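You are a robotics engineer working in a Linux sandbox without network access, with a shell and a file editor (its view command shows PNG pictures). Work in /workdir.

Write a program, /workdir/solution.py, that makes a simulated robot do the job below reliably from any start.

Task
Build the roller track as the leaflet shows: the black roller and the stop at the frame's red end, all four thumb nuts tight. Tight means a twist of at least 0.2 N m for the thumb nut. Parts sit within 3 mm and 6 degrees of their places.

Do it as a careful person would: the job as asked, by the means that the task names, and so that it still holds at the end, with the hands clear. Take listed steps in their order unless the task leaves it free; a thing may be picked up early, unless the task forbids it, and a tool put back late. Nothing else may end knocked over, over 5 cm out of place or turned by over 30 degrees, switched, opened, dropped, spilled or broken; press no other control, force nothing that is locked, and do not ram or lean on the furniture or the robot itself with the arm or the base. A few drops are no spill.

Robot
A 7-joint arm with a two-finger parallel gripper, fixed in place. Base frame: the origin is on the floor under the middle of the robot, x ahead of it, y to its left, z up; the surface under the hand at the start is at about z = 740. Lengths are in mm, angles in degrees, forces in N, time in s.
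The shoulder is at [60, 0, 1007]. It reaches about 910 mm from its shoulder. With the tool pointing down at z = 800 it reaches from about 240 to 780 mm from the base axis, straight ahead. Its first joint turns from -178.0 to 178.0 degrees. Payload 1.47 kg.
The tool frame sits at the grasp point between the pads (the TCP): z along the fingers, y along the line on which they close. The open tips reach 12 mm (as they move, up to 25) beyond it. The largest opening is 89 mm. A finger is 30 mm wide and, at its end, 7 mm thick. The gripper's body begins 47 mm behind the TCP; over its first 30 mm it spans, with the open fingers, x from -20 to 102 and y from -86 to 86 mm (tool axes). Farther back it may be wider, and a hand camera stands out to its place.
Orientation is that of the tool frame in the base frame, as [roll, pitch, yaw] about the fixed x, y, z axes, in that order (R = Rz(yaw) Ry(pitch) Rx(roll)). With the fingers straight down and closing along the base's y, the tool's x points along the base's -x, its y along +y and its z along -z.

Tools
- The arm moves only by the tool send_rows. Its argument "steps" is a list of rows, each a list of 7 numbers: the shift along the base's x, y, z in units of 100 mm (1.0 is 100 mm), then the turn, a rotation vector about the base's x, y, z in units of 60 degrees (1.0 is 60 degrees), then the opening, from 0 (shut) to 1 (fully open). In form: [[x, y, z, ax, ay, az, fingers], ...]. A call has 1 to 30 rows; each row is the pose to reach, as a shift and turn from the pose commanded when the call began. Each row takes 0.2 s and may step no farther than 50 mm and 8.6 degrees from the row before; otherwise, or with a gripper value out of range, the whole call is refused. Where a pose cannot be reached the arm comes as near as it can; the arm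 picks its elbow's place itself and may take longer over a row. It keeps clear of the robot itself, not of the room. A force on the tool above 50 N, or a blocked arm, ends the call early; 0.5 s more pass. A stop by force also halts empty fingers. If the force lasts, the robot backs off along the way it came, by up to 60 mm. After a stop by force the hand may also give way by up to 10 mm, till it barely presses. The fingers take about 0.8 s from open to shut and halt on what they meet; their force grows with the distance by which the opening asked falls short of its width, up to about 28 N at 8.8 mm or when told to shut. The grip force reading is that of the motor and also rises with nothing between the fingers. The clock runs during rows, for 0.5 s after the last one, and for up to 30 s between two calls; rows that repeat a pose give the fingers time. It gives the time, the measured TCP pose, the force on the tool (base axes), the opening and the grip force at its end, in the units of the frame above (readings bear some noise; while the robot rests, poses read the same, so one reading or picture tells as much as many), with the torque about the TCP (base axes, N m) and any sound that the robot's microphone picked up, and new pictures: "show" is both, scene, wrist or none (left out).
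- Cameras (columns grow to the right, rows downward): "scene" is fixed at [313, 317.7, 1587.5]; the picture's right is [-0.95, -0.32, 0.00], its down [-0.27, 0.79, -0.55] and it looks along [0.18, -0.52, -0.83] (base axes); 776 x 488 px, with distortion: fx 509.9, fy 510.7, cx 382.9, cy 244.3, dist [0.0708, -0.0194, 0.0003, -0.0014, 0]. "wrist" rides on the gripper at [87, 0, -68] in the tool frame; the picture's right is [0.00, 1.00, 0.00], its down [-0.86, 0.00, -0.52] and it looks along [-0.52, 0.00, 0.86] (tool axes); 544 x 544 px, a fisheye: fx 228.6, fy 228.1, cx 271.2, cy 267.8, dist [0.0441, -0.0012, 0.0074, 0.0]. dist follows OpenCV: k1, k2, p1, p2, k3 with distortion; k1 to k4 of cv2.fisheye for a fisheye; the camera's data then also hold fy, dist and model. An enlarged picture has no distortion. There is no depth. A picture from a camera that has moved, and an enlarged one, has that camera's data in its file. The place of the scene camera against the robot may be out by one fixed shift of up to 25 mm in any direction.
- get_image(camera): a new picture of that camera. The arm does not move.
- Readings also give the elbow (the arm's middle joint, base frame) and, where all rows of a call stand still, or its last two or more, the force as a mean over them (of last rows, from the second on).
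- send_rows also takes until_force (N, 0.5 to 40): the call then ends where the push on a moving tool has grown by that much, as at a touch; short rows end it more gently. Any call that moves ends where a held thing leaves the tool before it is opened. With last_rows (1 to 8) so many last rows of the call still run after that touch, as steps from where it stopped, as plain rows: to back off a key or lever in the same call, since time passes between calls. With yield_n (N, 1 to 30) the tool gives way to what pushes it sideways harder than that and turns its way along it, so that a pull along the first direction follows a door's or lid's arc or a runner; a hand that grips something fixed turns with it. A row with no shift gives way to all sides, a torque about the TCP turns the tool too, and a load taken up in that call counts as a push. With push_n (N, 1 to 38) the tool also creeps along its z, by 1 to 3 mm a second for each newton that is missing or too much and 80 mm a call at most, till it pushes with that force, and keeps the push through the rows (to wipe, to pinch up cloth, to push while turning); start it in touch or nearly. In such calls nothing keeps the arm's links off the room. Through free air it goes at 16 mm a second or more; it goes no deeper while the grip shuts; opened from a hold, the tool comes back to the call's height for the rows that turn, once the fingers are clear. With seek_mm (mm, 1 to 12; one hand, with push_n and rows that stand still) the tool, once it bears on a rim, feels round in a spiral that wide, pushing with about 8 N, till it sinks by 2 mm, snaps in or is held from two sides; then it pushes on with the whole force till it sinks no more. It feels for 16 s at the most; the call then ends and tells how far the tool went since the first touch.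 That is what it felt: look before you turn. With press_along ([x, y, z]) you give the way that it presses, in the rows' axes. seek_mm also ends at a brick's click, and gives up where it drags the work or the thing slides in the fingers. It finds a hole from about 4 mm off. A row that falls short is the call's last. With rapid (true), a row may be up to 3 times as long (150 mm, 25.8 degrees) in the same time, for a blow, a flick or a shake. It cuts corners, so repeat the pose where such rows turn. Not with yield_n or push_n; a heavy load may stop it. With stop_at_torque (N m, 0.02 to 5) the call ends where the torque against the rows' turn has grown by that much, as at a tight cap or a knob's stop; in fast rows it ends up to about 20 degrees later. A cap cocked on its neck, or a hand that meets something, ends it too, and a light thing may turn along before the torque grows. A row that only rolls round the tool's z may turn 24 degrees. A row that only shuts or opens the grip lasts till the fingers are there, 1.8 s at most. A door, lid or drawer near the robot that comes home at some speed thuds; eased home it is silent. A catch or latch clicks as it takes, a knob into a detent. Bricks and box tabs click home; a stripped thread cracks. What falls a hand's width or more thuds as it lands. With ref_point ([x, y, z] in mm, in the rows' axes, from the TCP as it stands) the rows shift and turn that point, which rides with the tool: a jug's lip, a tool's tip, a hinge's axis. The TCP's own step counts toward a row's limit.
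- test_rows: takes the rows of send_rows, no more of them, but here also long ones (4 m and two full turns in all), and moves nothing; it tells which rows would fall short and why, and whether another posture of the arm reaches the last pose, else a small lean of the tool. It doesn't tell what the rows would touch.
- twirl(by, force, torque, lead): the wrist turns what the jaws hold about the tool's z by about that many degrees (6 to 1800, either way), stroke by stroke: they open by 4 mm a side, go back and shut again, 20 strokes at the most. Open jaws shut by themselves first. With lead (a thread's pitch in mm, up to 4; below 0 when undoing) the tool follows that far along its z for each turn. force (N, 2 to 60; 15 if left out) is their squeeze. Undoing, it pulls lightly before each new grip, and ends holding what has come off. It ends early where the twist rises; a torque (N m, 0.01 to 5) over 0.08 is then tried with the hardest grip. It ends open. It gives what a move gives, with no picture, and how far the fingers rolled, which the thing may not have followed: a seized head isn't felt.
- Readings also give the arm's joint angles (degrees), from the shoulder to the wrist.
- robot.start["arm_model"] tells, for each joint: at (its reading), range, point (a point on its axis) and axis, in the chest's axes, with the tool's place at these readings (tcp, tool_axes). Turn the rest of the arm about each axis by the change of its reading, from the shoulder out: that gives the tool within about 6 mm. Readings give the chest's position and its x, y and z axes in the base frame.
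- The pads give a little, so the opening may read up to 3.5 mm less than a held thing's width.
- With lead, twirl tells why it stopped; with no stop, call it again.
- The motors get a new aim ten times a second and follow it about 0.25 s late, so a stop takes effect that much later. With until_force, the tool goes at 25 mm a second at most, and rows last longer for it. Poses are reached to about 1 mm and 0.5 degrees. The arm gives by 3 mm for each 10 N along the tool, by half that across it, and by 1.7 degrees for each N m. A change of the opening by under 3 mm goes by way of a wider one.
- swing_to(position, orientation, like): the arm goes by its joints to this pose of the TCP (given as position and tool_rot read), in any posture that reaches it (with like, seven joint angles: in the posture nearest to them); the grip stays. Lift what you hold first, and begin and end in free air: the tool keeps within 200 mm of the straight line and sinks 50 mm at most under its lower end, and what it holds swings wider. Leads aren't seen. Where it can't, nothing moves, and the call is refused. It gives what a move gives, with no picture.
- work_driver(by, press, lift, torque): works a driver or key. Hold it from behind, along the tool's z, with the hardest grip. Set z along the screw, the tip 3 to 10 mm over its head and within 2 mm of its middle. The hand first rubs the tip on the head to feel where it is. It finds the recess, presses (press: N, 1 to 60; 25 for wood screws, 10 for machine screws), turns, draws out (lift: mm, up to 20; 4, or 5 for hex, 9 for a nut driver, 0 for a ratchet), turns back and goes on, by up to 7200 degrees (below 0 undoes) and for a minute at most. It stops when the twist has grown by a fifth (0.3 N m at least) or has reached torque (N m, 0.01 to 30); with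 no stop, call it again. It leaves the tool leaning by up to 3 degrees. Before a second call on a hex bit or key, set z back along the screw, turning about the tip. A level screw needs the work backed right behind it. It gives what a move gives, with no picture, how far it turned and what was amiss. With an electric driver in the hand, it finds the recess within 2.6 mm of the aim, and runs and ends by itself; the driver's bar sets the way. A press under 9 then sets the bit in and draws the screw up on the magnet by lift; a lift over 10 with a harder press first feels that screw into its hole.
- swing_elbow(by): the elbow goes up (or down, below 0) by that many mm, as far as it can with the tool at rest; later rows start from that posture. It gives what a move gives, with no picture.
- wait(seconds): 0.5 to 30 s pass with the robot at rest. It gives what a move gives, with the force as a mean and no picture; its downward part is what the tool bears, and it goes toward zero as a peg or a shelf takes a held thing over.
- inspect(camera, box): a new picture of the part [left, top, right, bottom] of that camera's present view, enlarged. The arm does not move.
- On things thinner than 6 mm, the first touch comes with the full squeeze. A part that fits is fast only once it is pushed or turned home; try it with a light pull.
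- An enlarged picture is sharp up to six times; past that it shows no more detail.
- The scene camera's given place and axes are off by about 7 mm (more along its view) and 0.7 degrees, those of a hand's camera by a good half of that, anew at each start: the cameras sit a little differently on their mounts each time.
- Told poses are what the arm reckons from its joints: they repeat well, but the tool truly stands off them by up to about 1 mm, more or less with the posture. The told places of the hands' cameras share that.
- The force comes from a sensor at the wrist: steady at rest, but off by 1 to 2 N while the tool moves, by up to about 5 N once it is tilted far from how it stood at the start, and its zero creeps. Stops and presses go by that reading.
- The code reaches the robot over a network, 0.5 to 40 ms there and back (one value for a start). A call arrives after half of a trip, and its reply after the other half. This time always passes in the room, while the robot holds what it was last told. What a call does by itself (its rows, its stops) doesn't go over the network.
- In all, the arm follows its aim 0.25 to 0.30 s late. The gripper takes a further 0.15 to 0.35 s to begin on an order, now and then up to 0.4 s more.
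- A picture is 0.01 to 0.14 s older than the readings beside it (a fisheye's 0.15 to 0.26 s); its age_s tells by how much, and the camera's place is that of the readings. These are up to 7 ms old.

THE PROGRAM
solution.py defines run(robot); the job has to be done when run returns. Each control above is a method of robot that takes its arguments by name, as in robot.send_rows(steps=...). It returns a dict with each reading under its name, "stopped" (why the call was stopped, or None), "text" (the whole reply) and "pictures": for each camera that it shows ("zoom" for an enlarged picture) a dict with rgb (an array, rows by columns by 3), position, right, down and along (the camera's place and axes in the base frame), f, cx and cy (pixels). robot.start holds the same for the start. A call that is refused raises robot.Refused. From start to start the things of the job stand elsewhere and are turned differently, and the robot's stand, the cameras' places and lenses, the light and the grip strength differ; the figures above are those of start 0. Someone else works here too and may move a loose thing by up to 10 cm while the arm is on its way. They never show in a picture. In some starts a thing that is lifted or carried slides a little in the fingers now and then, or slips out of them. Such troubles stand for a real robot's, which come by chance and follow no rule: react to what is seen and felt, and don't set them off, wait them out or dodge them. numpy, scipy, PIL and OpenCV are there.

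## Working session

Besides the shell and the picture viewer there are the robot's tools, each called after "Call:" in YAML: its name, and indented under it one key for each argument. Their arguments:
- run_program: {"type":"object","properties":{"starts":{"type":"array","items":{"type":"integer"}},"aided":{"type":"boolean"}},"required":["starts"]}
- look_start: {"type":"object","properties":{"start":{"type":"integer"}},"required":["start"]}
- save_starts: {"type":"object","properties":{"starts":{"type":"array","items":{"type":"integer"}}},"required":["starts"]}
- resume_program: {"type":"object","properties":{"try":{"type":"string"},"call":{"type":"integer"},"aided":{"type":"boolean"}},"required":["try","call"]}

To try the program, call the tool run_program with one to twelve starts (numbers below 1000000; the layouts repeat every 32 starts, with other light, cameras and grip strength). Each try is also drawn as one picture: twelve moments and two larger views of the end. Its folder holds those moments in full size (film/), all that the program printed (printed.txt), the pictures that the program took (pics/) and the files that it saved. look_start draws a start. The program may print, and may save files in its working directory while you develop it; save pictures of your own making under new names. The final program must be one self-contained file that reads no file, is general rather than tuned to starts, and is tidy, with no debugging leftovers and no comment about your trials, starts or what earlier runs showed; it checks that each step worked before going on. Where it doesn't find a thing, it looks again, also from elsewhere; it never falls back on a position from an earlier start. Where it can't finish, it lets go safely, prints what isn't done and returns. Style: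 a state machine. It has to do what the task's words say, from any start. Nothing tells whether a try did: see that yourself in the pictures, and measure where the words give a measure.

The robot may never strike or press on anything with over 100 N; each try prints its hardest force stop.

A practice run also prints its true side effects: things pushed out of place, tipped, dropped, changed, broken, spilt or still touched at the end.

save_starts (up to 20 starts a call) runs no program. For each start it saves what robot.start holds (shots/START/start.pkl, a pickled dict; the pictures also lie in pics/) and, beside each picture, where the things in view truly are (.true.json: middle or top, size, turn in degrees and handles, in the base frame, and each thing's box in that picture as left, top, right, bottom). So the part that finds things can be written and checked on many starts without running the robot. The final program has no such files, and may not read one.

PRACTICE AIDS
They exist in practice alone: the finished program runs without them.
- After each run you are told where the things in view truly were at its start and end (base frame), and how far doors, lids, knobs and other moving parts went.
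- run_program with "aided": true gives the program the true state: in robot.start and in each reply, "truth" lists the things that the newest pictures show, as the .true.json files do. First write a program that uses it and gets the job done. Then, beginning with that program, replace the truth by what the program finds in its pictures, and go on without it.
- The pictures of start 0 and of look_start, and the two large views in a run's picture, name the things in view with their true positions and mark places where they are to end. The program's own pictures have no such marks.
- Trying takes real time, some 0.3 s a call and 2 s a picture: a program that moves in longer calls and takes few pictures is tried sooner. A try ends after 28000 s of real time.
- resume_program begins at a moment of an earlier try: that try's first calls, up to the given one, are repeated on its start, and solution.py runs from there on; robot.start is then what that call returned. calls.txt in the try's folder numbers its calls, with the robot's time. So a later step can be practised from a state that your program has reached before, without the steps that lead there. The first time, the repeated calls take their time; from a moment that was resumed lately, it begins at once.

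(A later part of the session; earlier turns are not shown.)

```bash
cd /workdir; cat src/c_vision.py src/d_parts.py
```

```text
# --------------------------------------------------------------------------------------
# Pictures: colours, and fitting a shape's edges to what a camera saw.
# --------------------------------------------------------------------------------------
TABLE_COLOUR = vec(0.40, 0.55, 0.45)


def ramp(values, low, high):
    return np.clip((values - low) / (high - low), 0, 1).astype(np.float32)


def table_colour(rgb):
    """The colour of the green table top in a picture, or None where little of it shows."""
    pixels = rgb[::3, ::3].reshape(-1, 3).astype(float) + 1
    pixels = pixels[(pixels.min(1) > 25) & (pixels.max(1) < 245)]
    tint = np.log(pixels[:, [0, 2]] / pixels[:, [1]])
    green = (tint.sum(1) < -0.25) & (tint[:, 0] < 0.0) & (tint[:, 1] < 0.12) & (tint[:, 1] > -0.65)
    if green.sum() < 600:
        return None
    centre = np.median(tint[green], 0)
    for _ in range(3):
        green = np.linalg.norm(tint - centre, axis=1) < 0.1
        if green.sum() < 300:
            return None
        centre = np.median(tint[green], 0)
    return np.exp(vec(centre[0], 0, centre[1])) * np.percentile(pixels[green, 1], 70)


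class View:
    """A picture with its camera. Colours are scaled so that the table has its usual colour."""

    def __init__(self, picture, table, mount, tool, width):
        self.picture, self.tool, self.width = picture, tool, width
        axes = np.column_stack([picture["right"], picture["down"], picture["along"]])
        self.told = pose(picture["position"], Rotation.from_matrix(axes).as_matrix())
        self.set_mount(mount)
        self.rgb = (picture["rgb"] * (TABLE_COLOUR / table)).astype(np.float32)
        self.scores = {}

    def set_mount(self, mount):
        self.camera, self.free = self.told @ screw(mount), None

    def project(self, points, camera=None):
        pic = self.picture
        x, y, z = np.moveaxis(apply(inverse(self.camera if camera is None else camera), points), -1, 0)
        off = np.hypot(x, y) + 1e-9
        angle = np.minimum(np.arctan2(off, z), 1.6)
        scale = angle * np.polyval([*pic["dist"][::-1], 1], angle ** 2) / off
        return np.stack([pic["f"] * x * scale + pic["cx"], pic["fy"] * y * scale + pic["cy"]], -1)

    def shows(self, pixels):
        """Whether pixels lie within the lens's circle and clear of the hand."""
        if self.free is None:
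            free = np.zeros(self.rgb.shape[:2], np.uint8)
            cv2.circle(free, (int(self.picture["cx"]), int(self.picture["cy"])), len(free) // 2 - 9, 1, -1)
            for low, high, *_ in hand_shape(self.width).boxes:
                outline = self.project(apply(self.tool, grid(*np.linspace(low, high, 5).T)))
                cv2.fillConvexPoly(free, cv2.convexHull(np.round(outline).astype(np.int32)), 0)
            free[:4], free[-4:], free[:, :4], free[:, -4:] = 0, 0, 0, 0
            self.free = free.astype(np.float32)
        return self.sample(self.free, pixels) > 0.9

    def score(self, colour):
        """How much each pixel looks like a colour, from 0 to 1."""
        if colour not in self.scores:
            smooth = cv2.GaussianBlur(self.rgb, (0, 0), 0.6)
            r, g, b = np.moveaxis(np.log(smooth + 0.03), -1, 0)
            light = smooth.mean(-1)
            green = ramp(g - r, 0.08, 0.2) * ramp(g - b, 0.0, 0.1)
            warm = ramp(r - g, -0.15, 0.0) * ramp(r - g, 0.9, 0.6) * ramp(r - b, 0.2, 0.45) * ramp(g - b, 1.1, 0.8)
            self.scores[colour] = {
                NOTHING: lambda: green,
                BLUE: lambda: ramp(b - np.maximum(r, g), 0.0, 0.2) * ramp(b - r, 0.1, 0.35),
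                RED: lambda: ramp(r - g, 0.35, 0.8),
                YELLOW: lambda: ramp(g - b, 0.45, 0.95) * ramp(r - g, 0.7, 0.45) * ramp(r - g, -0.1, 0.05),
                BRASS: lambda: ramp(g - b, 0.3, 0.6) * ramp(r - g, -0.2, -0.05),
                WOOD: lambda: warm,
                PALE: lambda: warm * ramp(light, 0.25, 0.62),
                PAPER: lambda: ramp(light, 0.35, 0.5) * ramp(np.hypot(r - g, g - b), 0.3, 0.2),
                STEEL: lambda: ramp(np.abs(r - b), 0.45, 0.1) * ramp(light, 0.15, 0.35) * (1 - green),
                BLACK: lambda: ramp(light, 0.42, 0.24) * ramp(np.hypot(r - g, g - b), 0.33, 0.15),
            }[colour]()
        return self.scores[colour]

    def sample(self, image, pixels):
        spots = np.atleast_3d(pixels[None] if pixels.ndim == 2 else pixels).astype(np.float32)
        values = cv2.remap(image, spots[..., 0], spots[..., 1], cv2.INTER_LINEAR, borderMode=cv2.BORDER_REPLICATE)
        return values[0] if pixels.ndim == 2 else values


def cast(things, eye, targets):
    """Depth and colour of what is seen first from the eye toward each target."""
    rays = unit(targets - eye)
    depth, colour = np.full(len(rays), np.inf), np.full(len(rays), NOTHING)
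    for shape, where in things:
        near, own = shape.cast(apply(inverse(where), eye), rays @ where[:3, :3])
        colour = np.where(near < depth, own, colour)
        depth = np.minimum(near, depth)
    return depth, colour


def visible_edges(view, shape, where, others=()):
    """Edge points of a shape (in its own frame) at which its colour ends, their normals in the picture, colours."""
    eye = place_of(view.camera)
    points, tangents, corners, fillets, colours = shape.edges(apply(inverse(where), eye))
    keep = view.shows(view.project(apply(where, points)))
    if not keep.any():
        return points[keep], np.zeros((0, 2)), colours[keep]
    points, tangents, corners, fillets, colours = (a[keep] for a in (points, tangents, corners, fillets, colours))
    world, along = apply(where, points), tangents @ where[:3, :3].T
    distance = np.linalg.norm(world - eye, axis=1)
    across = np.cross(along, unit(world - eye))
    steep = np.linalg.norm(across, axis=1) > 0.25
    across = unit(across)
    pixel = (distance / 230)[:, None]
    things = [(shape, where), *others]
    probes = np.concatenate([world + across * pixel * k for k in (-2.5, -0.3, 0.3, 2.5)])
    depth, seen = (a.reshape(4, -1) for a in cast(things, eye, probes))
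    own = seen == colours
    outward = (own[0] & own[1] & ~own[2] & ~own[3]).astype(int) - (own[3] & own[2] & ~own[1] & ~own[0])
    keep = steep & (outward != 0) & (depth[1:3].min(0) > distance - 5)
    keep &= view.shows(view.project(probes)).reshape(4, -1).all(0)
    across = across * outward[:, None]
    local = across @ where[:3, :3]
    rounded = (local * corners).sum(1) > 0.9
    points = points + (fillets * rounded)[:, None] * (local - corners)
    world = apply(where, points)
    here = view.project(world)
    normals = unit(view.project(world + along * 0.1) - here)[:, ::-1] * (1, -1)
    normals *= np.sign((normals * (view.project(world + across * 0.1) - here)).sum(1))[:, None]
    return points[keep], normals[keep], colours[keep]


def find_edges(view, pixels, normals, colours, reach):
    """Searches along each normal for where its colour ends; gives the offsets, NaN where none is seen."""
    offsets = np.arange(-reach - 3, reach + 3.1, 0.5)
    lines = pixels[:, None] + offsets[:, None] * normals[:, None]
    profile = np.zeros(lines.shape[:2], np.float32)
    for colour in np.unique(colours):
        profile[colours == colour] = view.sample(view.score(colour), lines[colours == colour])
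    kernel = vec(1, 1, 1, 1, 0.5, 0, -0.5, -1, -1, -1, -1)[None] / 4.5
    drop = cv2.filter2D(profile, -1, kernel, borderType=cv2.BORDER_REPLICATE)
    best = np.argmax(drop * (np.abs(offsets) <= reach) * (1 - 0.3 * np.abs(offsets) / reach), 1)
    strength, found = drop[np.arange(len(best)), best], offsets[best]
    near = np.arange(-2.5, 2.6, 0.5)
    for _ in range(2):
        rgb = view.sample(view.rgb, pixels[:, None] + (found[:, None] + near)[..., None] * normals[:, None])
        contrast = rgb[:, :2].mean(1) - rgb[:, -2:].mean(1)
        slope = np.maximum(((rgb[:, :-1] - rgb[:, 1:]) * contrast[:, None]).sum(-1), 0) ** 2 + 1e-12
        found = found + (slope * (near[:-1] + 0.25)).sum(1) / slope.sum(1)
    return np.where(strength > 0.25, found, np.nan)


def solve(residuals, start, spread, tolerance):
    """Robust least squares near a start value, with a weak pull toward zero of the given spread."""
    value, pull = np.array(start, float), np.diag(0.25 / np.asarray(spread, float) ** 2)
    base = residuals(value)
    slopes = np.column_stack([(residuals(value + step) - base) / 0.01 for step in 0.01 * np.eye(len(value))])
    change = np.zeros(len(value))
    for limit in tolerance * vec(4, 2, 1, 1, 1, 1):
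        weighted = slopes.T / (1 + ((base + slopes @ change) / limit) ** 2) ** 2
        change = -np.linalg.solve(weighted @ slopes + pull, weighted @ base + pull @ value)
    return value + change


def match(view, shape, where, others, reach):
    """Pairs the shape's visible edge points with edges of the picture."""
    points, normals, colours = visible_edges(view, shape, where, others)
    if not len(points):
        return points, normals, np.zeros((0, 2)), np.zeros(0)
    pixels = view.project(apply(where, points))
    offsets = find_edges(view, pixels, normals, colours, reach)
    found = np.isfinite(offsets)
    return points[found], normals[found], (pixels + offsets[:, None] * normals)[found], offsets


def agreement(offsets):
    return float(np.mean(np.abs(offsets) < 1.2)) if len(offsets) >= 12 else 0.0


def on_table(size=30.0, angle=10.0):
    """How far a thing that lies flat may be from its guess: shifts and turns about its own axes."""
    return vec(size, size, 0.02, 0.005, 0.005, angle)


def fit(view, shape, guess, spread, others=(), reaches=(12, 6, 3, 2)):
    """The pose near a guess at which a shape's edges meet the picture's, and the share that agree."""
    value = np.zeros(6)
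    for reach in reaches:
        points, normals, targets, offsets = match(view, shape, guess @ screw(value), others, reach)
        if len(points) < 10:
            return guess, 0.0

        def residuals(six):
            return ((view.project(apply(guess @ screw(six), points)) - targets) * normals).sum(1)

        value = solve(residuals, value, spread, max(0.8, reach / 3))
    where = guess @ screw(value)
    return where, agreement(match(view, shape, where, others, 3)[3])


def calibrate(views, frame):
    """The hand camera's offset on its mount and the frame's pose, from several views of the frame."""
    value = np.zeros(9)
    for reach in (20, 12, 6, 3, 2, 2):
        for view in views:
            view.set_mount(value[:6])
        pairs = [match(view, FRAME, frame @ flat_pose(*value[6:8], 0, value[8]), (), reach) for view in views]

        def residuals(nine):
            where = frame @ flat_pose(*nine[6:8], 0, nine[8])
            return np.concatenate([
                ((view.project(apply(where, points), view.told @ screw(nine[:6])) - targets) * normals).sum(1)
                for view, (points, normals, targets, _) in zip(views, pairs)])

        value = solve(residuals, value, (4, 4, 6, 0.6, 0.6, 0.6, 20, 20, 5), max(0.8, reach / 3))
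    for view in views:
        view.set_mount(value[:6])
    return value[:6], frame @ flat_pose(*value[6:8], 0, value[8]), agreement(np.concatenate([p[3] for p in pairs]))


def search(view, marks, centre, span, yaws, cell=4.0):
    """Flat poses near a point at which marks inside a thing show its colour and marks round it don't; best first."""
    colour, inside, outside = marks
    points = np.concatenate([inside, outside])
    weights = np.r_[np.full(len(inside), 1 / len(inside)), np.full(len(outside), -1 / len(outside))]
    half, margin = int(span / cell), int(np.hypot(points[:, 0], points[:, 1]).max() / cell) + 1
    axis, size = cell * np.arange(-half - margin, half + margin + 1), 2 * half + 1
    maps = {}
    for z in np.unique(points[:, 2]):
        plane = np.dstack(np.broadcast_arrays(centre[0] + axis[:, None], centre[1] + axis, TABLE_Z + z))
        pixels = view.project(plane)
        maps[z] = np.where(view.shows(pixels), view.sample(view.score(colour), pixels), np.float32(0.3))
    scores = np.zeros((len(yaws), size, size), np.float32)
    for score, yaw in zip(scores, yaws):
        cells = np.round(points @ turn((0, 0, yaw))[:2].T / cell).astype(int) + margin
        for (i, j), z, weight in zip(cells, points[:, 2], weights):
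            score += np.float32(weight) * maps[z][i:i + size, j:j + size]
    best, found = scores.max(0), []
    while len(found) < 8 and best.max() > 0.3:
        i, j = np.unravel_index(np.argmax(best), best.shape)
        x, y = centre[0] + axis[margin + i], centre[1] + axis[margin + j]
        found.append((flat_pose(x, y, TABLE_Z, yaws[np.argmax(scores[:, i, j])]), float(best[i, j])))
        apart = int(24 / cell)
        best[max(i - apart, 0):i + apart + 1, max(j - apart, 0):j + apart + 1] = 0
    return found


# --------------------------------------------------------------------------------------
# The parts: how each is found and held, and where it belongs.
# --------------------------------------------------------------------------------------
@dataclass(eq=False)
class Kind:
    name: str
    shape: Shape
    width: float        # what the fingers close on
    opening: float      # the fingers' gap on the way to the part
    loosened: float     # their gap when they let go of it
    grip_z: float       # height on the part at which the pads bear
    tip_z: float        # height on the part down to which the fingertips go
    offset: float       # how far from its middle it may be held
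    entry: float        # how far over its seat it may first touch the frame
    carry_z: float      # height of its origin over the table on the way
    marks: tuple = None


STEEL_KIND = Kind("steel roller", STEEL_ROLLER, 27.5, 40, 34, 0, -10, 30, 12, 100)
BLACK_KIND = replace(STEEL_KIND, name="black roller", shape=BLACK_ROLLER)
STOP_KIND = Kind("stop", STOP, 12, 30, 22, 46, 31, 45, 12, 85, STOP_MARKS)
RAIL_KIND = Kind("rail", RAIL, 4, 16, 14, 14, 7.5, 45, 16, 105, RAIL_MARKS)
NUT_KIND = Kind("thumb nut", NUT, 26.5, 42, 36, 24, 14, 0, 6, 105, NUT_MARKS)


@dataclass(eq=False)
class Part:
    kind: Kind
    where: np.ndarray


@dataclass(eq=False)
class Step:
    name: str
    kind: Kind
    seat: np.ndarray    # the part's pose on the frame
    done: bool = False


def leaflet_steps(far):
    """The leaflet's steps in their order; far is the sign of the frame's y on the side away from the robot."""
    steps = [Step(f"{kind.name} in slot {k + 1}", kind, flat_pose(SLOT_X[k], 0, 30 if k == 7 else 41, 90))
             for k, kind in enumerate([STEEL_KIND] * 6 + [BLACK_KIND, STOP_KIND])]
    sides = ("far", far), ("near", -far)
    steps += [Step(f"{name} rail", RAIL_KIND, flat_pose(0, 75 * side, FRAME_TOP, 90 - 90 * side)) for name, side in sides]
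    return steps + [Step(f"thumb nut on the {name} rail at the {end} end", NUT_KIND, pose((x, 96 * side, 60)))
                    for name, side in sides for end, x in (("red", 110), ("plain", -110))]


# --------------------------------------------------------------------------------------
# Planning: grips that the arm reaches, ways that keep clear of things.
# --------------------------------------------------------------------------------------
def clearance(points, things):
    """The least distance of points from the table and from things, given as pairs of shape and pose."""
    points = points.reshape(-1, 3)
    return min([points[:, 2].min() - TABLE_Z] + [shape.distance(apply(inverse(where), points)).min() for shape, where in things])


def swept(poses, points):
    return np.array([apply(p, points) for p in poses])


def outline(shape):
    """Points spread over a shape, for keeping it clear of others."""
    spans = [(low, high) for low, high, *_ in shape.boxes]
    spans += [(low - size * (1 - AXES[along][0]), high + size * (1 - AXES[along][0])) for low, high, along, size, *_ in shape.cylinders]
    return np.concatenate([grid(*(np.linspace(a, b, int((b - a) / 30) + 2) for a, b in zip(*span))) for span in spans])


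def hold_pose(kind, yaw, pitch, offset=0.0, grip_z=None, tip_z=None):
    """The tool in a part's frame: the pads' lowest corner at tip_z, their middle at the offset at height grip_z."""
    grip_z, tip_z = kind.grip_z if grip_z is None else grip_z, kind.tip_z if tip_z is None else tip_z
    lean, height = np.radians(max(abs(pitch), 0.01)), grip_z - tip_z
    middle = min(height / np.sin(lean), 30) / np.cos(lean) / 2 - height * np.tan(lean)
    side = 1 if pitch >= 0 else -1
    corner = vec(offset, 0, tip_z) - side * middle * toward(yaw)
    return tool_pose(corner, yaw, pitch) @ pose((15 * side, 0, -finger_reach(kind.width)))


@dataclass
class Grip:
    cost: float
    part: Part
    pick: np.ndarray    # the tool's pose at which the fingers close
    up: np.ndarray      # the way along which it comes and goes
    held: np.ndarray    # the part in the tool frame
    turn: float         # the part's turn about the vertical against its seat


def reach_cost(tool, up):
    """What speaks against a pose and the way to it, or infinity where the arm can't get there."""
    poses = tool, shifted(tool, 30 * up)
    spare = FULL_STRETCH - max(stretch(p) for p in poses)
    wrist = WRIST_RANGE - abs(wrist_turn(tool))
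    cramped = 250 - radius(place_of(tool) - WRIST_LENGTH * tool[:3, 2])
    if spare < 3 or wrist < 3 or cramped > 70:
        return np.inf
    return max(18 - spare, 0) + 0.2 * max(40 - wrist, 0) + 0.2 * max(cramped, 0)


def grips(part, seat, things, seat_things):
    """The best grip with which a part can be taken from where it lies and set on its seat, or None."""
    kind = part.kind
    offsets = sorted({0.0, *(kind.offset * np.linspace(-1, 1, 7))}, key=abs)
    round_part = kind is NUT_KIND
    seat_turns = np.arange(0, 360, 15) if round_part else (0,) if kind is RAIL_KIND else (0, 180)
    settings = []
    for yaw, pitch, offset in product((0, 180), range(-40, 41, 5), offsets):
        if round_part and (yaw or pitch < 0):
            continue
        hold = hold_pose(kind, yaw, pitch, offset)
        for angle in seat_turns:
            tool = seat @ flat_pose(0, 0, 0, angle) @ hold
            cost = max(pitch, -2 * pitch) + 0.4 * abs(offset) + 0.02 * abs(wrist_turn(tool)) + reach_cost(tool, UP)
            settings.append((cost, hold, angle, tool))
    best = None
    for cost, hold, angle, tool in sorted(settings, key=lambda setting: setting[0]):
        if cost >= (best.cost if best else np.inf):
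            break
        for extra, pick, up in takings(part, hold, (best.cost if best else np.inf) - cost, wrist_turn(tool)):
            way = [shifted(pick, k * up) for k in (0, 6, 12, 24, 48)]
            if clearance(swept(way, hand_points(kind.opening)), [(kind.shape, part.where), *things]) < 1:
                continue
            if clearance(apply(tool, hand_points(kind.loosened)), seat_things) > 0.5:
                best = Grip(cost + extra, part, pick, up, inverse(hold), angle)
            break
    return best


def takings(part, hold, budget, wrist):
    """Tool poses that take a part with a hold, rolled about its length where need be; the cheapest first."""
    kind, options = part.kind, []
    pivot = pose((0, 0, kind.grip_z))
    if kind is NUT_KIND:
        turns = [(0, azimuth(place_of(part.where)) - yaw_of(part.where) + yaw) for yaw in range(-150, 151, 15)]
    else:
        turns = [(roll, 0) for roll in range(-40, 41, 4) if 2 * abs(roll) < budget and (kind is not RAIL_KIND or abs(roll) < 30)]
    for roll, yaw in turns:
        leaning = part.where @ pivot @ screw((0, 0, 0, roll, 0, yaw)) @ inverse(pivot)
        pick = leaning @ hold
        if kind is RAIL_KIND:
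            pick = shifted(pick, max(0, TABLE_Z + 6 - apply(pick, hand_points(kind.opening))[:, 2].min()) * UP)
        cost = 2 * abs(roll) + 0.01 * abs(wrist_turn(pick) - wrist) + reach_cost(pick, leaning[:3, 2])
        if cost < budget:
            options.append((cost, pick, leaning[:3, 2]))
    return sorted(options, key=lambda option: option[0])


def route(start, end, points, things):
    """A way between two poses in free air, drawn toward the robot as far as things in between call for."""
    def pulled(tool, out):
        return shifted(tool, min(0, out - radius(place_of(tool))) * toward(azimuth(place_of(tool))))

    ways, widest = [], max(radius(place_of(start)), radius(place_of(end)))
    for out in [widest, *np.arange(widest - 40, 290, -40)]:
        stops = [start, pulled(start, out), pulled(end, out), end]
        way = [p for a, b in zip(stops, stops[1:]) if max(gap(a, b)) > 0.01 for p in curved(a, b)] or [end]
        ways.append((clearance(swept(way, points), things), way))
        if ways[-1][0] > 12:
            break
    return max(ways, key=lambda pair: pair[0])[1]


def stroke_range(stud, things):
    """The tool's pitch and its first and last yaw for strokes that turn the nut on a stud clockwise."""
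    options, outward = [], azimuth(place_of(stud))
    for pitch in (0, 10, 15, 20, 25, 30, 35, 40):
        run = []
        for yaw in outward + np.arange(160, -161, -5):
            tool = stroke_pose(place_of(stud), yaw, pitch)
            fine = reachable(shifted(tool, 5 * UP), 3) and clearance(apply(tool, hand_points(36)), things) > 8
            run = run[-48:] + [yaw] if fine else []
            if len(run) > 8:
                options.append((1500 / len(run) + 1.5 * pitch + 0.02 * abs(run[0] + run[-1] - 2 * outward), pitch, run[0], run[-1]))
    return min(options)[1:] if options else None


def stroke_pose(stud, yaw, pitch):
    """The fingertips stay just over the rail's lip, the pads on the nut's head."""
    return pose((*stud[:2], TABLE_Z)) @ hold_pose(NUT_KIND, yaw, pitch, 0, 81, 73.5)
```

```bash
cd /workdir; cat src/e_arm.py src/f_machine.py
```

```text
# --------------------------------------------------------------------------------------
# The arm and its camera.
# --------------------------------------------------------------------------------------
FULL_OPENING = 89.0


class Setback(Exception):
    """A step went otherwise than planned."""


class Arm:
    def __init__(self, robot):
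        self.robot = robot
        self.read(robot.start)
        self.aim, self.opening = self.tool, self.width
        self.mount, self.table = np.zeros(6), vec(105, 145, 115)

    def read(self, reply):
        self.reply = reply
        self.tool = pose(reply["position"], Rotation.from_euler("xyz", reply["tool_rot"], degrees=True).as_matrix())
        self.width = reply["width"]
        self.force, self.torque = vec(*reply.get("mean force", reply["contact_force"])), vec(*reply["torque"])

    def send(self, poses, rest=0, **options):
        """Runs through the poses and rests for some rows; False where the robot ended the move early."""
        poses = list(poses) + [poses[-1]] * rest
        while poses:
            rows, last = [], np.zeros(3)
            for goal in poses[:30]:
                rotvec = rotvec_of(goal[:3, :3] @ self.aim[:3, :3].T)
                last = min(rotvec, rotvec - 360 * unit(rotvec), key=lambda v: norm(v - last))
                rows.append([*(goal[:3, 3] - self.aim[:3, 3]) / 100, *last / 60, self.opening / FULL_OPENING])
            self.read(self.robot.send_rows(steps=np.array(rows).tolist(), **options))
            self.aim, poses = goal, poses[30:]
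            distance, angle = gap(self.tool, self.aim)
            if self.reply["stopped"] or distance > 6 or angle > 3:
                self.aim = self.tool
                return False
        return True

    def line(self, goal, step=45.0, **options):
        return self.send(straight(self.aim, goal, step), **options)

    def grip(self, opening):
        self.opening = float(np.clip(opening, 0, FULL_OPENING))
        return self.send([self.aim])

    def swing(self, goal):
        """Goes by the joints to a high pose, with the elbow up and the wrist untwisted."""
        orientation = Rotation.from_matrix(goal[:3, :3]).as_euler("xyz", degrees=True)
        like = [azimuth(place_of(goal)), 0, 0, 100, 0, 100, 0]
        self.read(self.robot.swing_to(position=place_of(goal).tolist(), orientation=orientation.tolist(), like=like))
        self.aim = self.tool if self.reply["stopped"] else goal

    def look(self):
        picture = self.robot.get_image(camera="wrist")["pictures"]["wrist"]
        table = table_colour(picture["rgb"])
        self.table = self.table if table is None else table
        return View(picture, self.table, self.mount, self.tool, self.width)


# --------------------------------------------------------------------------------------
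# The job, as a state machine. Each state is a method that returns the next state.
# --------------------------------------------------------------------------------------
FREE_Z = TABLE_Z + 140
IN_HAND = vec(8, 1, 5, 0.3, 6, 0.5)
NEAR_TABLE = vec(20, 20, 1, 0.1, 0.1, 6)
HALF_TURN = flat_pose(0, 0, 0, 180)


def overview(around, out):
    return tool_pose(SHOULDER * (1, 1, 0) + out * toward(around) + 1130 * UP, around, 25)


def apart(a, b):
    return norm((place_of(a) - place_of(b))[:2])


class Builder:
    def __init__(self, robot):
        self.arm = Arm(robot)
        self.frame, self.track, self.steps = None, FRAME, []
        self.fixtures, self.loose = {}, []
        self.step, self.grip, self.held = None, None, None
        self.setbacks = 0

    def run(self):
        state = self.find_frame
        while state:
            try:
                state = state()
            except Setback as setback:
                print(f"Setback at {self.step.name if self.step else 'the start'}: {setback}")
                self.setbacks += 1
                state = self.recover

    # ---- What stands where ----

    def things(self, but=None):
        known = [(self.track, self.frame)] if self.frame is not None else []
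        return known + list(self.fixtures.values()) + [(p.kind.shape, p.where) for p in self.loose if p is not but]

    def in_hand(self):
        return [] if self.held is None else [(self.step.kind.shape, self.arm.tool @ self.held)]

    def sight(self, view, shape, marks, centre, span, offsets=(np.eye(4),), others=(), count=3, turns=180):
        """Poses near a point at which a shape fits the picture, each with its agreement; the best first."""
        yaws = np.arange(0, turns, 3)
        fits = [fit(view, shape, guess @ offset, on_table(), others, (20, 12, 6, 3, 2) if turns > 3 else (6, 3, 2))
                for guess, _ in search(view, marks, centre, span, yaws)[:count] for offset in offsets]
        found = []
        for where, share in sorted(fits, key=lambda pair: -pair[1]):
            if share > 0.55 and all(apart(where, other) > 20 for other, _ in found):
                found.append((where, share))
        return found

    def see_frame(self, view):
        where, share = fit(view, self.track, self.frame, NEAR_TABLE, self.in_hand())
        if share < 0.55:
            found = self.sight(view, self.track, FRAME_MARKS, place_of(self.frame), 130, (np.eye(4), HALF_TURN), self.in_hand())
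            if not found:
                raise Setback("the frame is not to be seen")
            where = found[0][0]
        self.frame = flat_pose(*where[:2, 3], TABLE_Z, yaw_of(where))
        return where

    def see_rollers(self, view, centre, span):
        full = RACK
        for place in RACK_PLACES:
            full = full.joined(STEEL_ROLLER, place)
        found = self.sight(view, full, RACK_MARKS, centre, span)
        if not found:
            return
        rack = found[0][0]
        self.fixtures["rack"] = RACK, rack
        self.loose = [p for p in self.loose if p.kind not in (STEEL_KIND, BLACK_KIND)]
        for place in RACK_PLACES:
            where = rack @ place
            facing = unit(np.cross(where[:3, 0], np.cross(place_of(view.camera) - place_of(where), where[:3, 0])))
            pixels = view.project(apply(where, grid(np.linspace(-55, 55, 12), 0, 0)) + 14 * unit(facing + UP))
            pixels = pixels[view.shows(pixels)]
            if len(pixels) and np.median(view.sample(view.score(WOOD), pixels)) < 0.5:
                black = np.median(view.sample(view.score(BLACK), pixels)) > 0.5
                self.loose.append(Part(BLACK_KIND if black else STEEL_KIND, where))

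    def see_parts(self, view, kind, centre, span):
        """Brings up to date where the loose parts of a kind lie near a point."""
        if kind in (STEEL_KIND, BLACK_KIND):
            return self.see_rollers(view, centre, span)
        others = [(self.track, self.frame)]
        if kind is STOP_KIND:
            found = self.sight(view, HOLDER.joined(STOP, pose(7 * UP), True), STOP_MARKS, centre, span, others=others)[:1]
            if found:
                self.fixtures["holder"] = HOLDER, found[0][0]
            poses = [where @ pose(7 * UP) for where, _ in found]
        elif kind is RAIL_KIND:
            others += [(p.kind.shape, p.where) for p in self.loose if p.kind is STOP_KIND] + list(self.fixtures.values())
            offsets = pose((0, -17, 0)), HALF_TURN @ pose((0, -17, 0))
            poses = [where for where, _ in self.sight(view, RAIL, RAIL_MARKS, centre, span, offsets, others, 4)]
        else:
            poses = [where for where, _ in self.sight(view, NUT, NUT_MARKS, centre, span, others=others, count=8, turns=3)]
        poses = [where for where in poses if (np.abs(apply(inverse(self.frame), place_of(where))[:2]) > (178, 111)).any()]
        kept = [p for p in self.loose if p.kind is not kind or (norm((place_of(p.where) - centre)[:2]) > span / 2
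                                                                and all(apart(p.where, where) > 25 for where in poses))]
        self.loose = kept + [Part(kind, where) for where in poses]

    # ---- Moves ----

    def move(self, poses, **options):
        if not self.arm.send(poses, **options):
            raise Setback(self.arm.reply["stopped"] or "the arm fell short")

    def travel(self, goal):
        """Rises clear of things, goes across and comes down to a pose."""
        arm, points = self.arm, hand_points(self.arm.width)
        if self.held is not None:
            points = np.concatenate([points, apply(self.held, outline(self.step.kind.shape))])

        def raised(tool):
            low = FREE_Z if self.held is None else TABLE_Z + self.step.kind.carry_z + tool[2, 3] - (tool @ self.held)[2, 3]
            return drawn_in(shifted(tool, max(0, low - tool[2, 3]) * UP))

        if gap(arm.aim, goal)[0] < 15 and gap(arm.aim, goal)[1] < 10:
            return self.move(straight(arm.aim, goal), rest=2)
        start, end = raised(arm.aim), raised(goal)
        tall = [self.fixtures["leaflet"]] if "leaflet" in self.fixtures else []
        self.move(straight(arm.aim, start) + route(start, end, points, tall) + straight(end, goal), rest=2)

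    # ---- States ----

    def find_frame(self):
        arm = self.arm
        arm.line(drawn_in(shifted(arm.aim, max(0, 1110 - arm.aim[2, 3]) * UP)))
        start = azimuth(place_of(arm.tool))
        for around in sorted((-60, -25, 10, 45, 80), key=lambda angle: abs(angle - start / 2)):
            arm.swing(overview(around, 400))
            arm.send([arm.aim], rest=1)
            found = search(arm.look(), FRAME_MARKS, SHOULDER + 550 * toward(around), 450, np.arange(0, 180, 3))
            if found and found[0][1] > 0.7:
                self.frame = found[0][0]
                return self.calibrate
        print("The frame was not found.")
        return self.finish

    def calibrate(self):
        """Looks at the frame from several sides, to learn where the camera truly sits on the hand."""
        arm, frame = self.arm, self.frame
        if frame[:3, 1] @ (place_of(frame) - SHOULDER) < 0:
            frame = frame @ HALF_TURN
        self.frame, views = frame, []
        for x, y, z, yaw, pitch in ((0, -40, 200, 90, 25), (-60, -40, 160, 170, 0), (-130, 0, 150, 90, 0),
                                    (130, 0, 150, 90, 0), (60, -40, 160, 10, 0)):
            self.travel(drawn_in(frame @ tool_pose((x, y, z), yaw, pitch)))
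            views.append(arm.look())
        found = self.sight(views[0], FRAME, FRAME_MARKS, place_of(frame), 130, (np.eye(4), HALF_TURN), count=1)
        if not found:
            raise Setback("the frame is not to be seen")
        frame = max((found[0][0], found[0][0] @ HALF_TURN), key=lambda where: sum(redness(view, where) for view in views))
        mount, frame, share = calibrate(views, frame)
        if share < 0.6:
            raise Setback("the views of the frame don't agree")
        arm.mount, self.frame = mount, frame
        self.steps = leaflet_steps(np.sign(frame[:3, 1] @ (place_of(frame) - SHOULDER)))
        return self.survey

    def survey(self):
        centre = place_of(self.frame)
        self.travel(overview(azimuth(centre), radius(centre) - 90))
        view = self.arm.look()
        outward = azimuth(centre)
        found = search(view, LEAFLET_MARKS, centre + 200 * toward(outward), 250, outward - 90 + np.arange(-60, 61, 3))
        if found:
            self.fixtures["leaflet"] = LEAFLET, found[0][0] @ LEAFLET_LEAN
        self.loose = []
        for kind, span in ((STEEL_KIND, 520), (STOP_KIND, 640), (RAIL_KIND, 600), (NUT_KIND, 340)):
            self.see_parts(view, kind, centre, span)
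        return self.choose

    def choose(self):
        self.step = next((step for step in self.steps if not step.done), None)
        return self.approach if self.step else self.finish

    def plan_grip(self):
        parts = sorted((p for p in self.loose if p.kind is self.step.kind), key=lambda p: radius(place_of(p.where)))
        seat_things = [(self.track, self.frame), *self.fixtures.values()]
        options = [grips(part, self.frame @ self.step.seat, self.things(part), seat_things) for part in parts[:2]]
        options = [grip for grip in options if grip]
        if not options:
            raise Setback("no such part was found within reach")
        return min(options, key=lambda grip: grip.cost + 0.1 * radius(place_of(grip.part.where)))

    def approach(self):
        """Goes over the part and looks, until the hand stands where the picture says it should."""
        arm, kind = self.arm, self.step.kind
        arm.opening = kind.opening
        self.grip = self.plan_grip()
        for _ in range(4):
            over = drawn_in(shifted(self.grip.pick, 60 * self.grip.up))
            self.travel(over)
            self.see_parts(arm.look(), kind, place_of(self.grip.part.where), 130 + 160 * (kind.marks is None))
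            self.grip = self.plan_grip()
            distance, angle = gap(over, drawn_in(shifted(self.grip.pick, 60 * self.grip.up)))
            if distance < 15 and angle < 12:
                return self.take
        raise Setback("the part doesn't stay in one place")

    def take(self):
        arm, kind, grip = self.arm, self.step.kind, self.grip
        self.move(straight(arm.aim, shifted(grip.pick, 32 * grip.up)), rest=1)
        self.move(straight(arm.aim, grip.pick, 5), until_force=8)
        arm.grip(0)
        if abs(arm.width - kind.width) > 3:
            raise Setback("the fingers didn't close on the part")
        self.loose.remove(grip.part)
        self.held = grip.held
        self.move(straight(arm.aim, shifted(grip.pick, 30 * grip.up), 10))
        return self.align

    def seated_tool(self, frame):
        return frame @ self.step.seat @ flat_pose(0, 0, 0, self.grip.turn) @ inverse(self.held)

    def align(self):
        """Carries the part over its seat, and measures it and the frame in one picture."""
        arm, kind = self.arm, self.step.kind
        self.goal = self.seated_tool(self.frame)
        for _ in range(4):
            hover = drawn_in(shifted(self.goal, (kind.entry + 14) * UP))
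            self.travel(hover)
            view = arm.look()
            self.see_held(view)
            self.goal = self.seated_tool(self.see_frame(view))
            distance, angle = gap(hover, drawn_in(shifted(self.goal, (kind.entry + 14) * UP)))
            if distance < 3 and angle < 2:
                return self.insert
        raise Setback("the part doesn't come to rest over its seat")

    def see_held(self, view):
        shape, best = self.step.kind.shape, (None, 0.0)
        for x, z in ((0, 0), (6, 0), (-6, 0), (0, -6), (12, 0), (-12, 0)):
            guess = self.arm.tool @ self.held @ pose((x, 0, z))
            best = max(best, fit(view, shape, guess, IN_HAND), key=lambda pair: pair[1])
            if best[1] > 0.85:
                break
        if best[1] > 0.5:
            self.held = inverse(self.arm.tool) @ best[0]

    def insert(self):
        """Lowers the part by feel, giving way sideways to slopes, until it bears at the depth of its seat."""
        arm, kind, goal = self.arm, self.step.kind, self.goal
        self.move(straight(arm.aim, shifted(goal, (kind.entry + 3) * UP)), rest=2)
        idle = arm.force
        for _ in range(4):
            met = not arm.line(shifted(goal, -5 * UP), step=3, until_force=8)
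            if arm.width < kind.width - 3:
                raise Setback("the part left the fingers")
            above, push = arm.tool[2, 3] - goal[2, 3], (arm.force - idle) * (1, 1, 0)
            if met and above < 2.5:
                return self.release
            if not met or norm(push) < 1.5:
                break
            goal = shifted(goal, 0.15 * push + 0.3 * unit(push))
        self.tries += 1
        if self.tries > 4:
            raise Setback("the part doesn't go onto its seat")
        return self.align

    def release(self):
        arm, step = self.arm, self.step
        arm.grip(step.kind.loosened)
        self.held = None
        if step.kind is NUT_KIND:
            return self.screw_on
        self.move(straight(arm.aim, drawn_in(shifted(arm.aim, 45 * UP)), 25), rest=2)
        self.track = self.track.joined(step.kind.shape, step.seat, step.kind is RAIL_KIND)
        self.see_frame(arm.look())
        step.done, self.tries = True, 0
        return self.choose

    def screw_on(self):
        """Runs the nut down stroke by stroke, then goes on turning until the pads slip on it."""
        arm, step = self.arm, self.step
        stud = self.goal @ self.grip.held
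        stud = pose(place_of(self.frame @ step.seat))
        strokes = stroke_range(stud, [self.fixtures["leaflet"]])
        if not strokes:
            raise Setback("the nut is out of reach")
        pitch, first, last = strokes
        centre, turned, slips = place_of(stud), 0, 0

        def yaws(a, b, step):
            return np.linspace(a, b, int(abs(a - b) / step) + 2)[1:]

        def at(yaw, lift=0.0, side=0.0):
            return shifted(stroke_pose(centre, yaw, pitch), lift * UP + side * toward(yaw + 90))

        def wind_back():
            now = tool_angles(arm.aim)[0]
            now = first - (first - now + 30) % 360 + 30
            self.move(straight(arm.aim, at(now, 2)) + [at(yaw, 2) for yaw in yaws(now, first, 20)] + [at(first, 0.8)] * 2, rapid=True)

        self.move(straight(arm.aim, shifted(arm.aim, 30 * UP)))
        self.travel(drawn_in(at(first, 30)))
        self.move(straight(arm.aim, at(first, 0.8), 5), until_force=8)
        while turned < 3600:
            idle = arm.force
            arm.grip(0)
            free = arm.send([at(yaw) for yaw in yaws(first, last, 20 if pitch == 0 else 14)], rapid=True, stop_at_torque=0.1)
            turned += (first - tool_angles(arm.tool)[0] + 10) % 360 - 10
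            centre = centre + 0.07 * (arm.force - idle) * (1, 1, 0)
            arm.grip(NUT_KIND.loosened)
            wind_back()
            if not free:
                break
        for _ in range(3):
            arm.grip(0)
            for yaw in first - np.arange(0, 73, 6):
                arm.send([at(yaw, 0, 1.5)])
            arm.grip(NUT_KIND.loosened)
            wind_back()
        self.move(straight(arm.aim, drawn_in(shifted(arm.aim, 45 * UP)), 25), rest=2)
        self.track = self.track.joined(NUT, shifted(step.seat, -6 * UP))
        self.see_frame(arm.look())
        step.done, self.tries = True, 0
        return self.choose

    def recover(self):
        arm = self.arm
        if self.setbacks > 3:
            return self.finish
        if self.held is not None and arm.width > self.step.kind.width - 3:
            return self.finish
        self.held = None
        arm.grip(self.step.kind.opening if self.step else 40)
        arm.line(drawn_in(shifted(arm.aim, 60 * UP)))
        return self.survey if self.steps else self.find_frame

    def finish(self):
        arm = self.arm
        arm.line(drawn_in(shifted(arm.aim, max(0, 950 - arm.aim[2, 3]) * UP)))
        for step in self.steps:
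            if not step.done:
                print(f"Not done: {step.name}.")
        return None

    tries = 0


def redness(view, frame):
    pixels = view.project(apply(frame, grid(176, (-100, -90, -80, 80, 90, 100), 49)))
    return float((view.sample(view.score(RED), pixels) * view.shows(pixels)).sum())


def run(robot):
    Builder(robot).run()
```

```bash
cd /workdir; cat dev/build.sh dev/trace.py dev/use.py dev/layouts.py dev/mont.py
```

```text
#!/bin/bash
# build.sh [extra files]: solution.py from src, with practice-only files appended
cd /workdir; cat src/*.py "$@" > solution.py; python3 -c "import ast;ast.parse(open('/workdir/solution.py').read())" && wc -l solution.py


# ======== practice-only tracing ========
import os, pickle, time, traceback
np.set_printoptions(precision=2, suppress=True, linewidth=250)
LOG = open('log.txt', 'w')
LOOKS = []
def P(*a): print(*a, file=LOG, flush=True)
def fmt(w): return '(%.1f %.1f %.1f | %.2f %.2f %.2f)' % (*place_of(w), *Rotation.from_matrix(w[:3, :3]).as_euler('xyz', degrees=True))
class Spy:
    def __init__(s, robot): s.r = robot; s.start = robot.start; s.Refused = robot.Refused; s.n = 0; s.last = None
    def __getattr__(s, name):
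        def call(**k):
            out = getattr(s.r, name)(**k); s.n += 1; s.last = out; return out
        return call
_send, _look, _fit, _cal = Arm.send, Arm.look, fit, calibrate
def send(a, poses, rest=0, **o):
    ok = _send(a, poses, rest, **o); l = a.reply; g = poses[-1]
    P('  #%d t%.1f n%d' % (a.robot.n, l['time'], len(poses)), ' '.join('%s=%s' % (k[:9], v) for k, v in o.items()), place_of(a.tool).round(1), np.round(tool_angles(a.tool), 1), 'e', (place_of(a.tool) - place_of(g)).round(1), 'F', a.force.round(1), 'T', a.torque, 'w', a.width, l['grip_force'], 'q', np.round(l['joint angles']).astype(int), 'S%.0f' % stretch(a.tool), '' if ok else 'STOP ' + (l['stopped'] or 'short')[:90], l.get('sound', ''))
    return ok
def look(a):
    v = _look(a); tr = a.robot.last.get('truth')
    LOOKS.append(dict(n=a.robot.n, tool=a.tool, width=a.width, mount=a.mount, table=a.table, truth=tr, state=B.state, step=B.step.name if B.step else '', held=B.held, frame=B.frame))
    pickle.dump(LOOKS, open('looks.pkl', 'wb')); P('  #%d LOOK %d' % (a.robot.n, len(LOOKS) - 1)); return v
def fit(view, shape, guess, *a, **k):
    w, q = _fit(view, shape, guess, *a, **k)
    name = next((n for n, s in globals().items() if s is shape), 'track' if shape is B.track else 'joined')
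    P('      fit', name, 'q%.2f' % q, fmt(w), 'moved', fmt(inverse(guess) @ w)); return w, q
def calibrate(views, frame):
    m, f, q = _cal(views, frame); P('      cal', m, fmt(f), q); return m, f, q
Arm.send, Arm.look = send, look
def traced(name):
    f = getattr(Builder, name)
    def g(b):
        b.state = name; P('==', name, '|', b.step.name if b.step else '', '' if b.held is None else 'held ' + fmt(inverse(b.held)))
        try: return f(b)
        except Setback as e: P('!! SETBACK', e); raise
    setattr(Builder, name, g)
import inspect as _i
_src = ['find_frame', 'calibrate', 'survey', 'approach', 'take', 'align', 'insert', 'release', 'screw_on', 'tighten', 'recover', 'finish', 'put_down', 'check', 'inspect', 'fetch', 'hunt', 'set_right']
for _n in _src:
    if hasattr(Builder, _n): traced(_n)
def run(robot):
    global B
    B = Builder(Spy(robot)); B.state = ''
    try: B.run()
    except Exception: P(traceback.format_exc()); print(traceback.format_exc()[-600:])
    P('END', B.arm.reply['time'])
import glob,pickle,sys,time,os
from PIL import Image
for _f in sorted(glob.glob('/workdir/src/*.py')): exec(compile(open(_f).read(),_f,'exec'))
np.set_printoptions(precision=2,suppress=True,linewidth=200)
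def load(d):
    L=pickle.load(open(f'/workdir/runs/{d}/log.pkl','rb'))
    T=None
    if isinstance(L,tuple): L,T=L
    V=[]; tc=None
    for l in L:
        c=table_colour(l[1]['rgb']); tc=c if c is not None else tc
        v=View(l[1],tc,np.zeros(6),pose(l[2],l[3]),l[5] if len(l)>5 else 89); v.tag=l[0]; v.truth=l[4]; V.append(v)
    return V,T
def draw(view,things,others=(),scale=2,im=None,crop=None):
    if im is None: im=cv2.resize(view.picture['rgb'],None,fx=scale,fy=scale,interpolation=cv2.INTER_CUBIC)
    for shape,where in things:
        P,N,C=visible_edges(view,shape,where,others)
        if not len(P): continue
        px=view.project(apply(where,P)); o=find_edges(view,px,N,C,3)
        for p,x in zip(px,o):
            c=(0,255,0) if abs(x)<0.6 else (255,255,0) if abs(x)<1.2 else (255,0,0) if np.isfinite(x) else (255,0,255)
            cv2.circle(im,tuple(np.round(((p+.5)*scale-.5)*16).astype(int).tolist()),16,c,-1,cv2.LINE_AA,4)
    return im
def tile(ims,cols,out='/workdir/v/a.png'):
    h=max(i.shape[0] for i in ims);w=max(i.shape[1] for i in ims)
    M=np.zeros((-(-len(ims)//cols)*h,cols*w,3),np.uint8)
    for k,i in enumerate(ims):
        if i.dtype!=np.uint8: i=np.clip(i*255,0,255).astype(np.uint8)
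        if i.ndim==2: i=np.dstack([i]*3)
        M[k//cols*h:k//cols*h+i.shape[0],k%cols*w:k%cols*w+i.shape[1]]=i
    Image.fromarray(M).save(out)
def rect(view,W,xr,yr,res=0.25,grid=10):
    xs=np.arange(xr[0],xr[1],res); ys=np.arange(yr[1],yr[0],-res)
    X,Y=np.meshgrid(xs,ys)
    uv=view.project(apply(W,np.dstack([X,Y,0*X]))).astype(np.float32)
    im=cv2.remap(view.picture['rgb'],uv[...,0],uv[...,1],cv2.INTER_CUBIC).copy()
    if grid:
        for x in np.arange(np.ceil(xr[0]/grid)*grid,xr[1],grid):
            u=int(round((x-xr[0])/res)); im[::4,min(u,im.shape[1]-1)]=(255,0,255); cv2.putText(im,'%g'%x,(u+1,10),0,.35,(255,255,0))
        for y in np.arange(np.ceil(yr[0]/grid)*grid,yr[1],grid):
            v=int(round((yr[1]-y)/res)); im[min(v,im.shape[0]-1),::4]=(255,0,255); cv2.putText(im,'%g'%y,(1,v-1),0,.35,(255,255,0))
    return im
def tpose(t,z=740,dyaw=0): return flat_pose(*t['centre'][:2],z,t['yaw']+dyaw)
exec(open('/workdir/dev/use.py').read())
exec(open('/workdir/dev/truth.py').read())
def need(T):
    z=T[:3,2]; c=T[:3,3]-246.8*z-SHOULDER; a=c@z; return np.hypot(a,np.sqrt(c@c-a*a)-76)
def layout(n):
    T=truth(n); f=T['track frame'][0]
    F=flat_pose(*(vec(*f['centre'])-3*toward(f['yaw']))[:2],740,f['yaw'])
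    br=T['brake roller'][0]; rc=np.mean([r['centre'] for r in T['steel roller']+[br]],0)
    return dict(F=F,rack=flat_pose(*rc[:2],740,br['yaw']),rails=[tpose(t) for t in T['guide rail']],stop=tpose(T['end stop'][0]),nuts=[vec(*t['centre']) for t in T['thumb nut']],leaf=T.get('roller track leaflet',[None])[0])
def rectp(W,a,b): return apply(W,[[-a,-b,0],[a,-b,0],[a,b,0],[-a,b,0]])[:,:2]
import sys
from PIL import Image, ImageDraw
def mont(files,out,cols=3,size=None):
    ims=[Image.open(f).convert('RGB') for f in files]
    if size: ims=[i.resize((size,int(size*i.height/i.width)),Image.LANCZOS) for i in ims]
    w=max(i.width for i in ims);h=max(i.height for i in ims)
    M=Image.new('RGB',(cols*w,-(-len(ims)//cols)*h))
    for k,i in enumerate(ims):
        ImageDraw.Draw(i).text((3,3),files[k].split('/')[-1],fill=(255,0,255))
        M.paste(i,((k%cols)*w,(k//cols)*h))
    M.save(out)
if __name__=='__main__':
    a=sys.argv[1:]
    cols=3;size=None
    while a[0].startswith('-'):
        if a[0]=='-c': cols=int(a[1])
        if a[0]=='-s': size=int(a[1])
        a=a[2:]
    mont(a[1:],a[0],cols,size)
```

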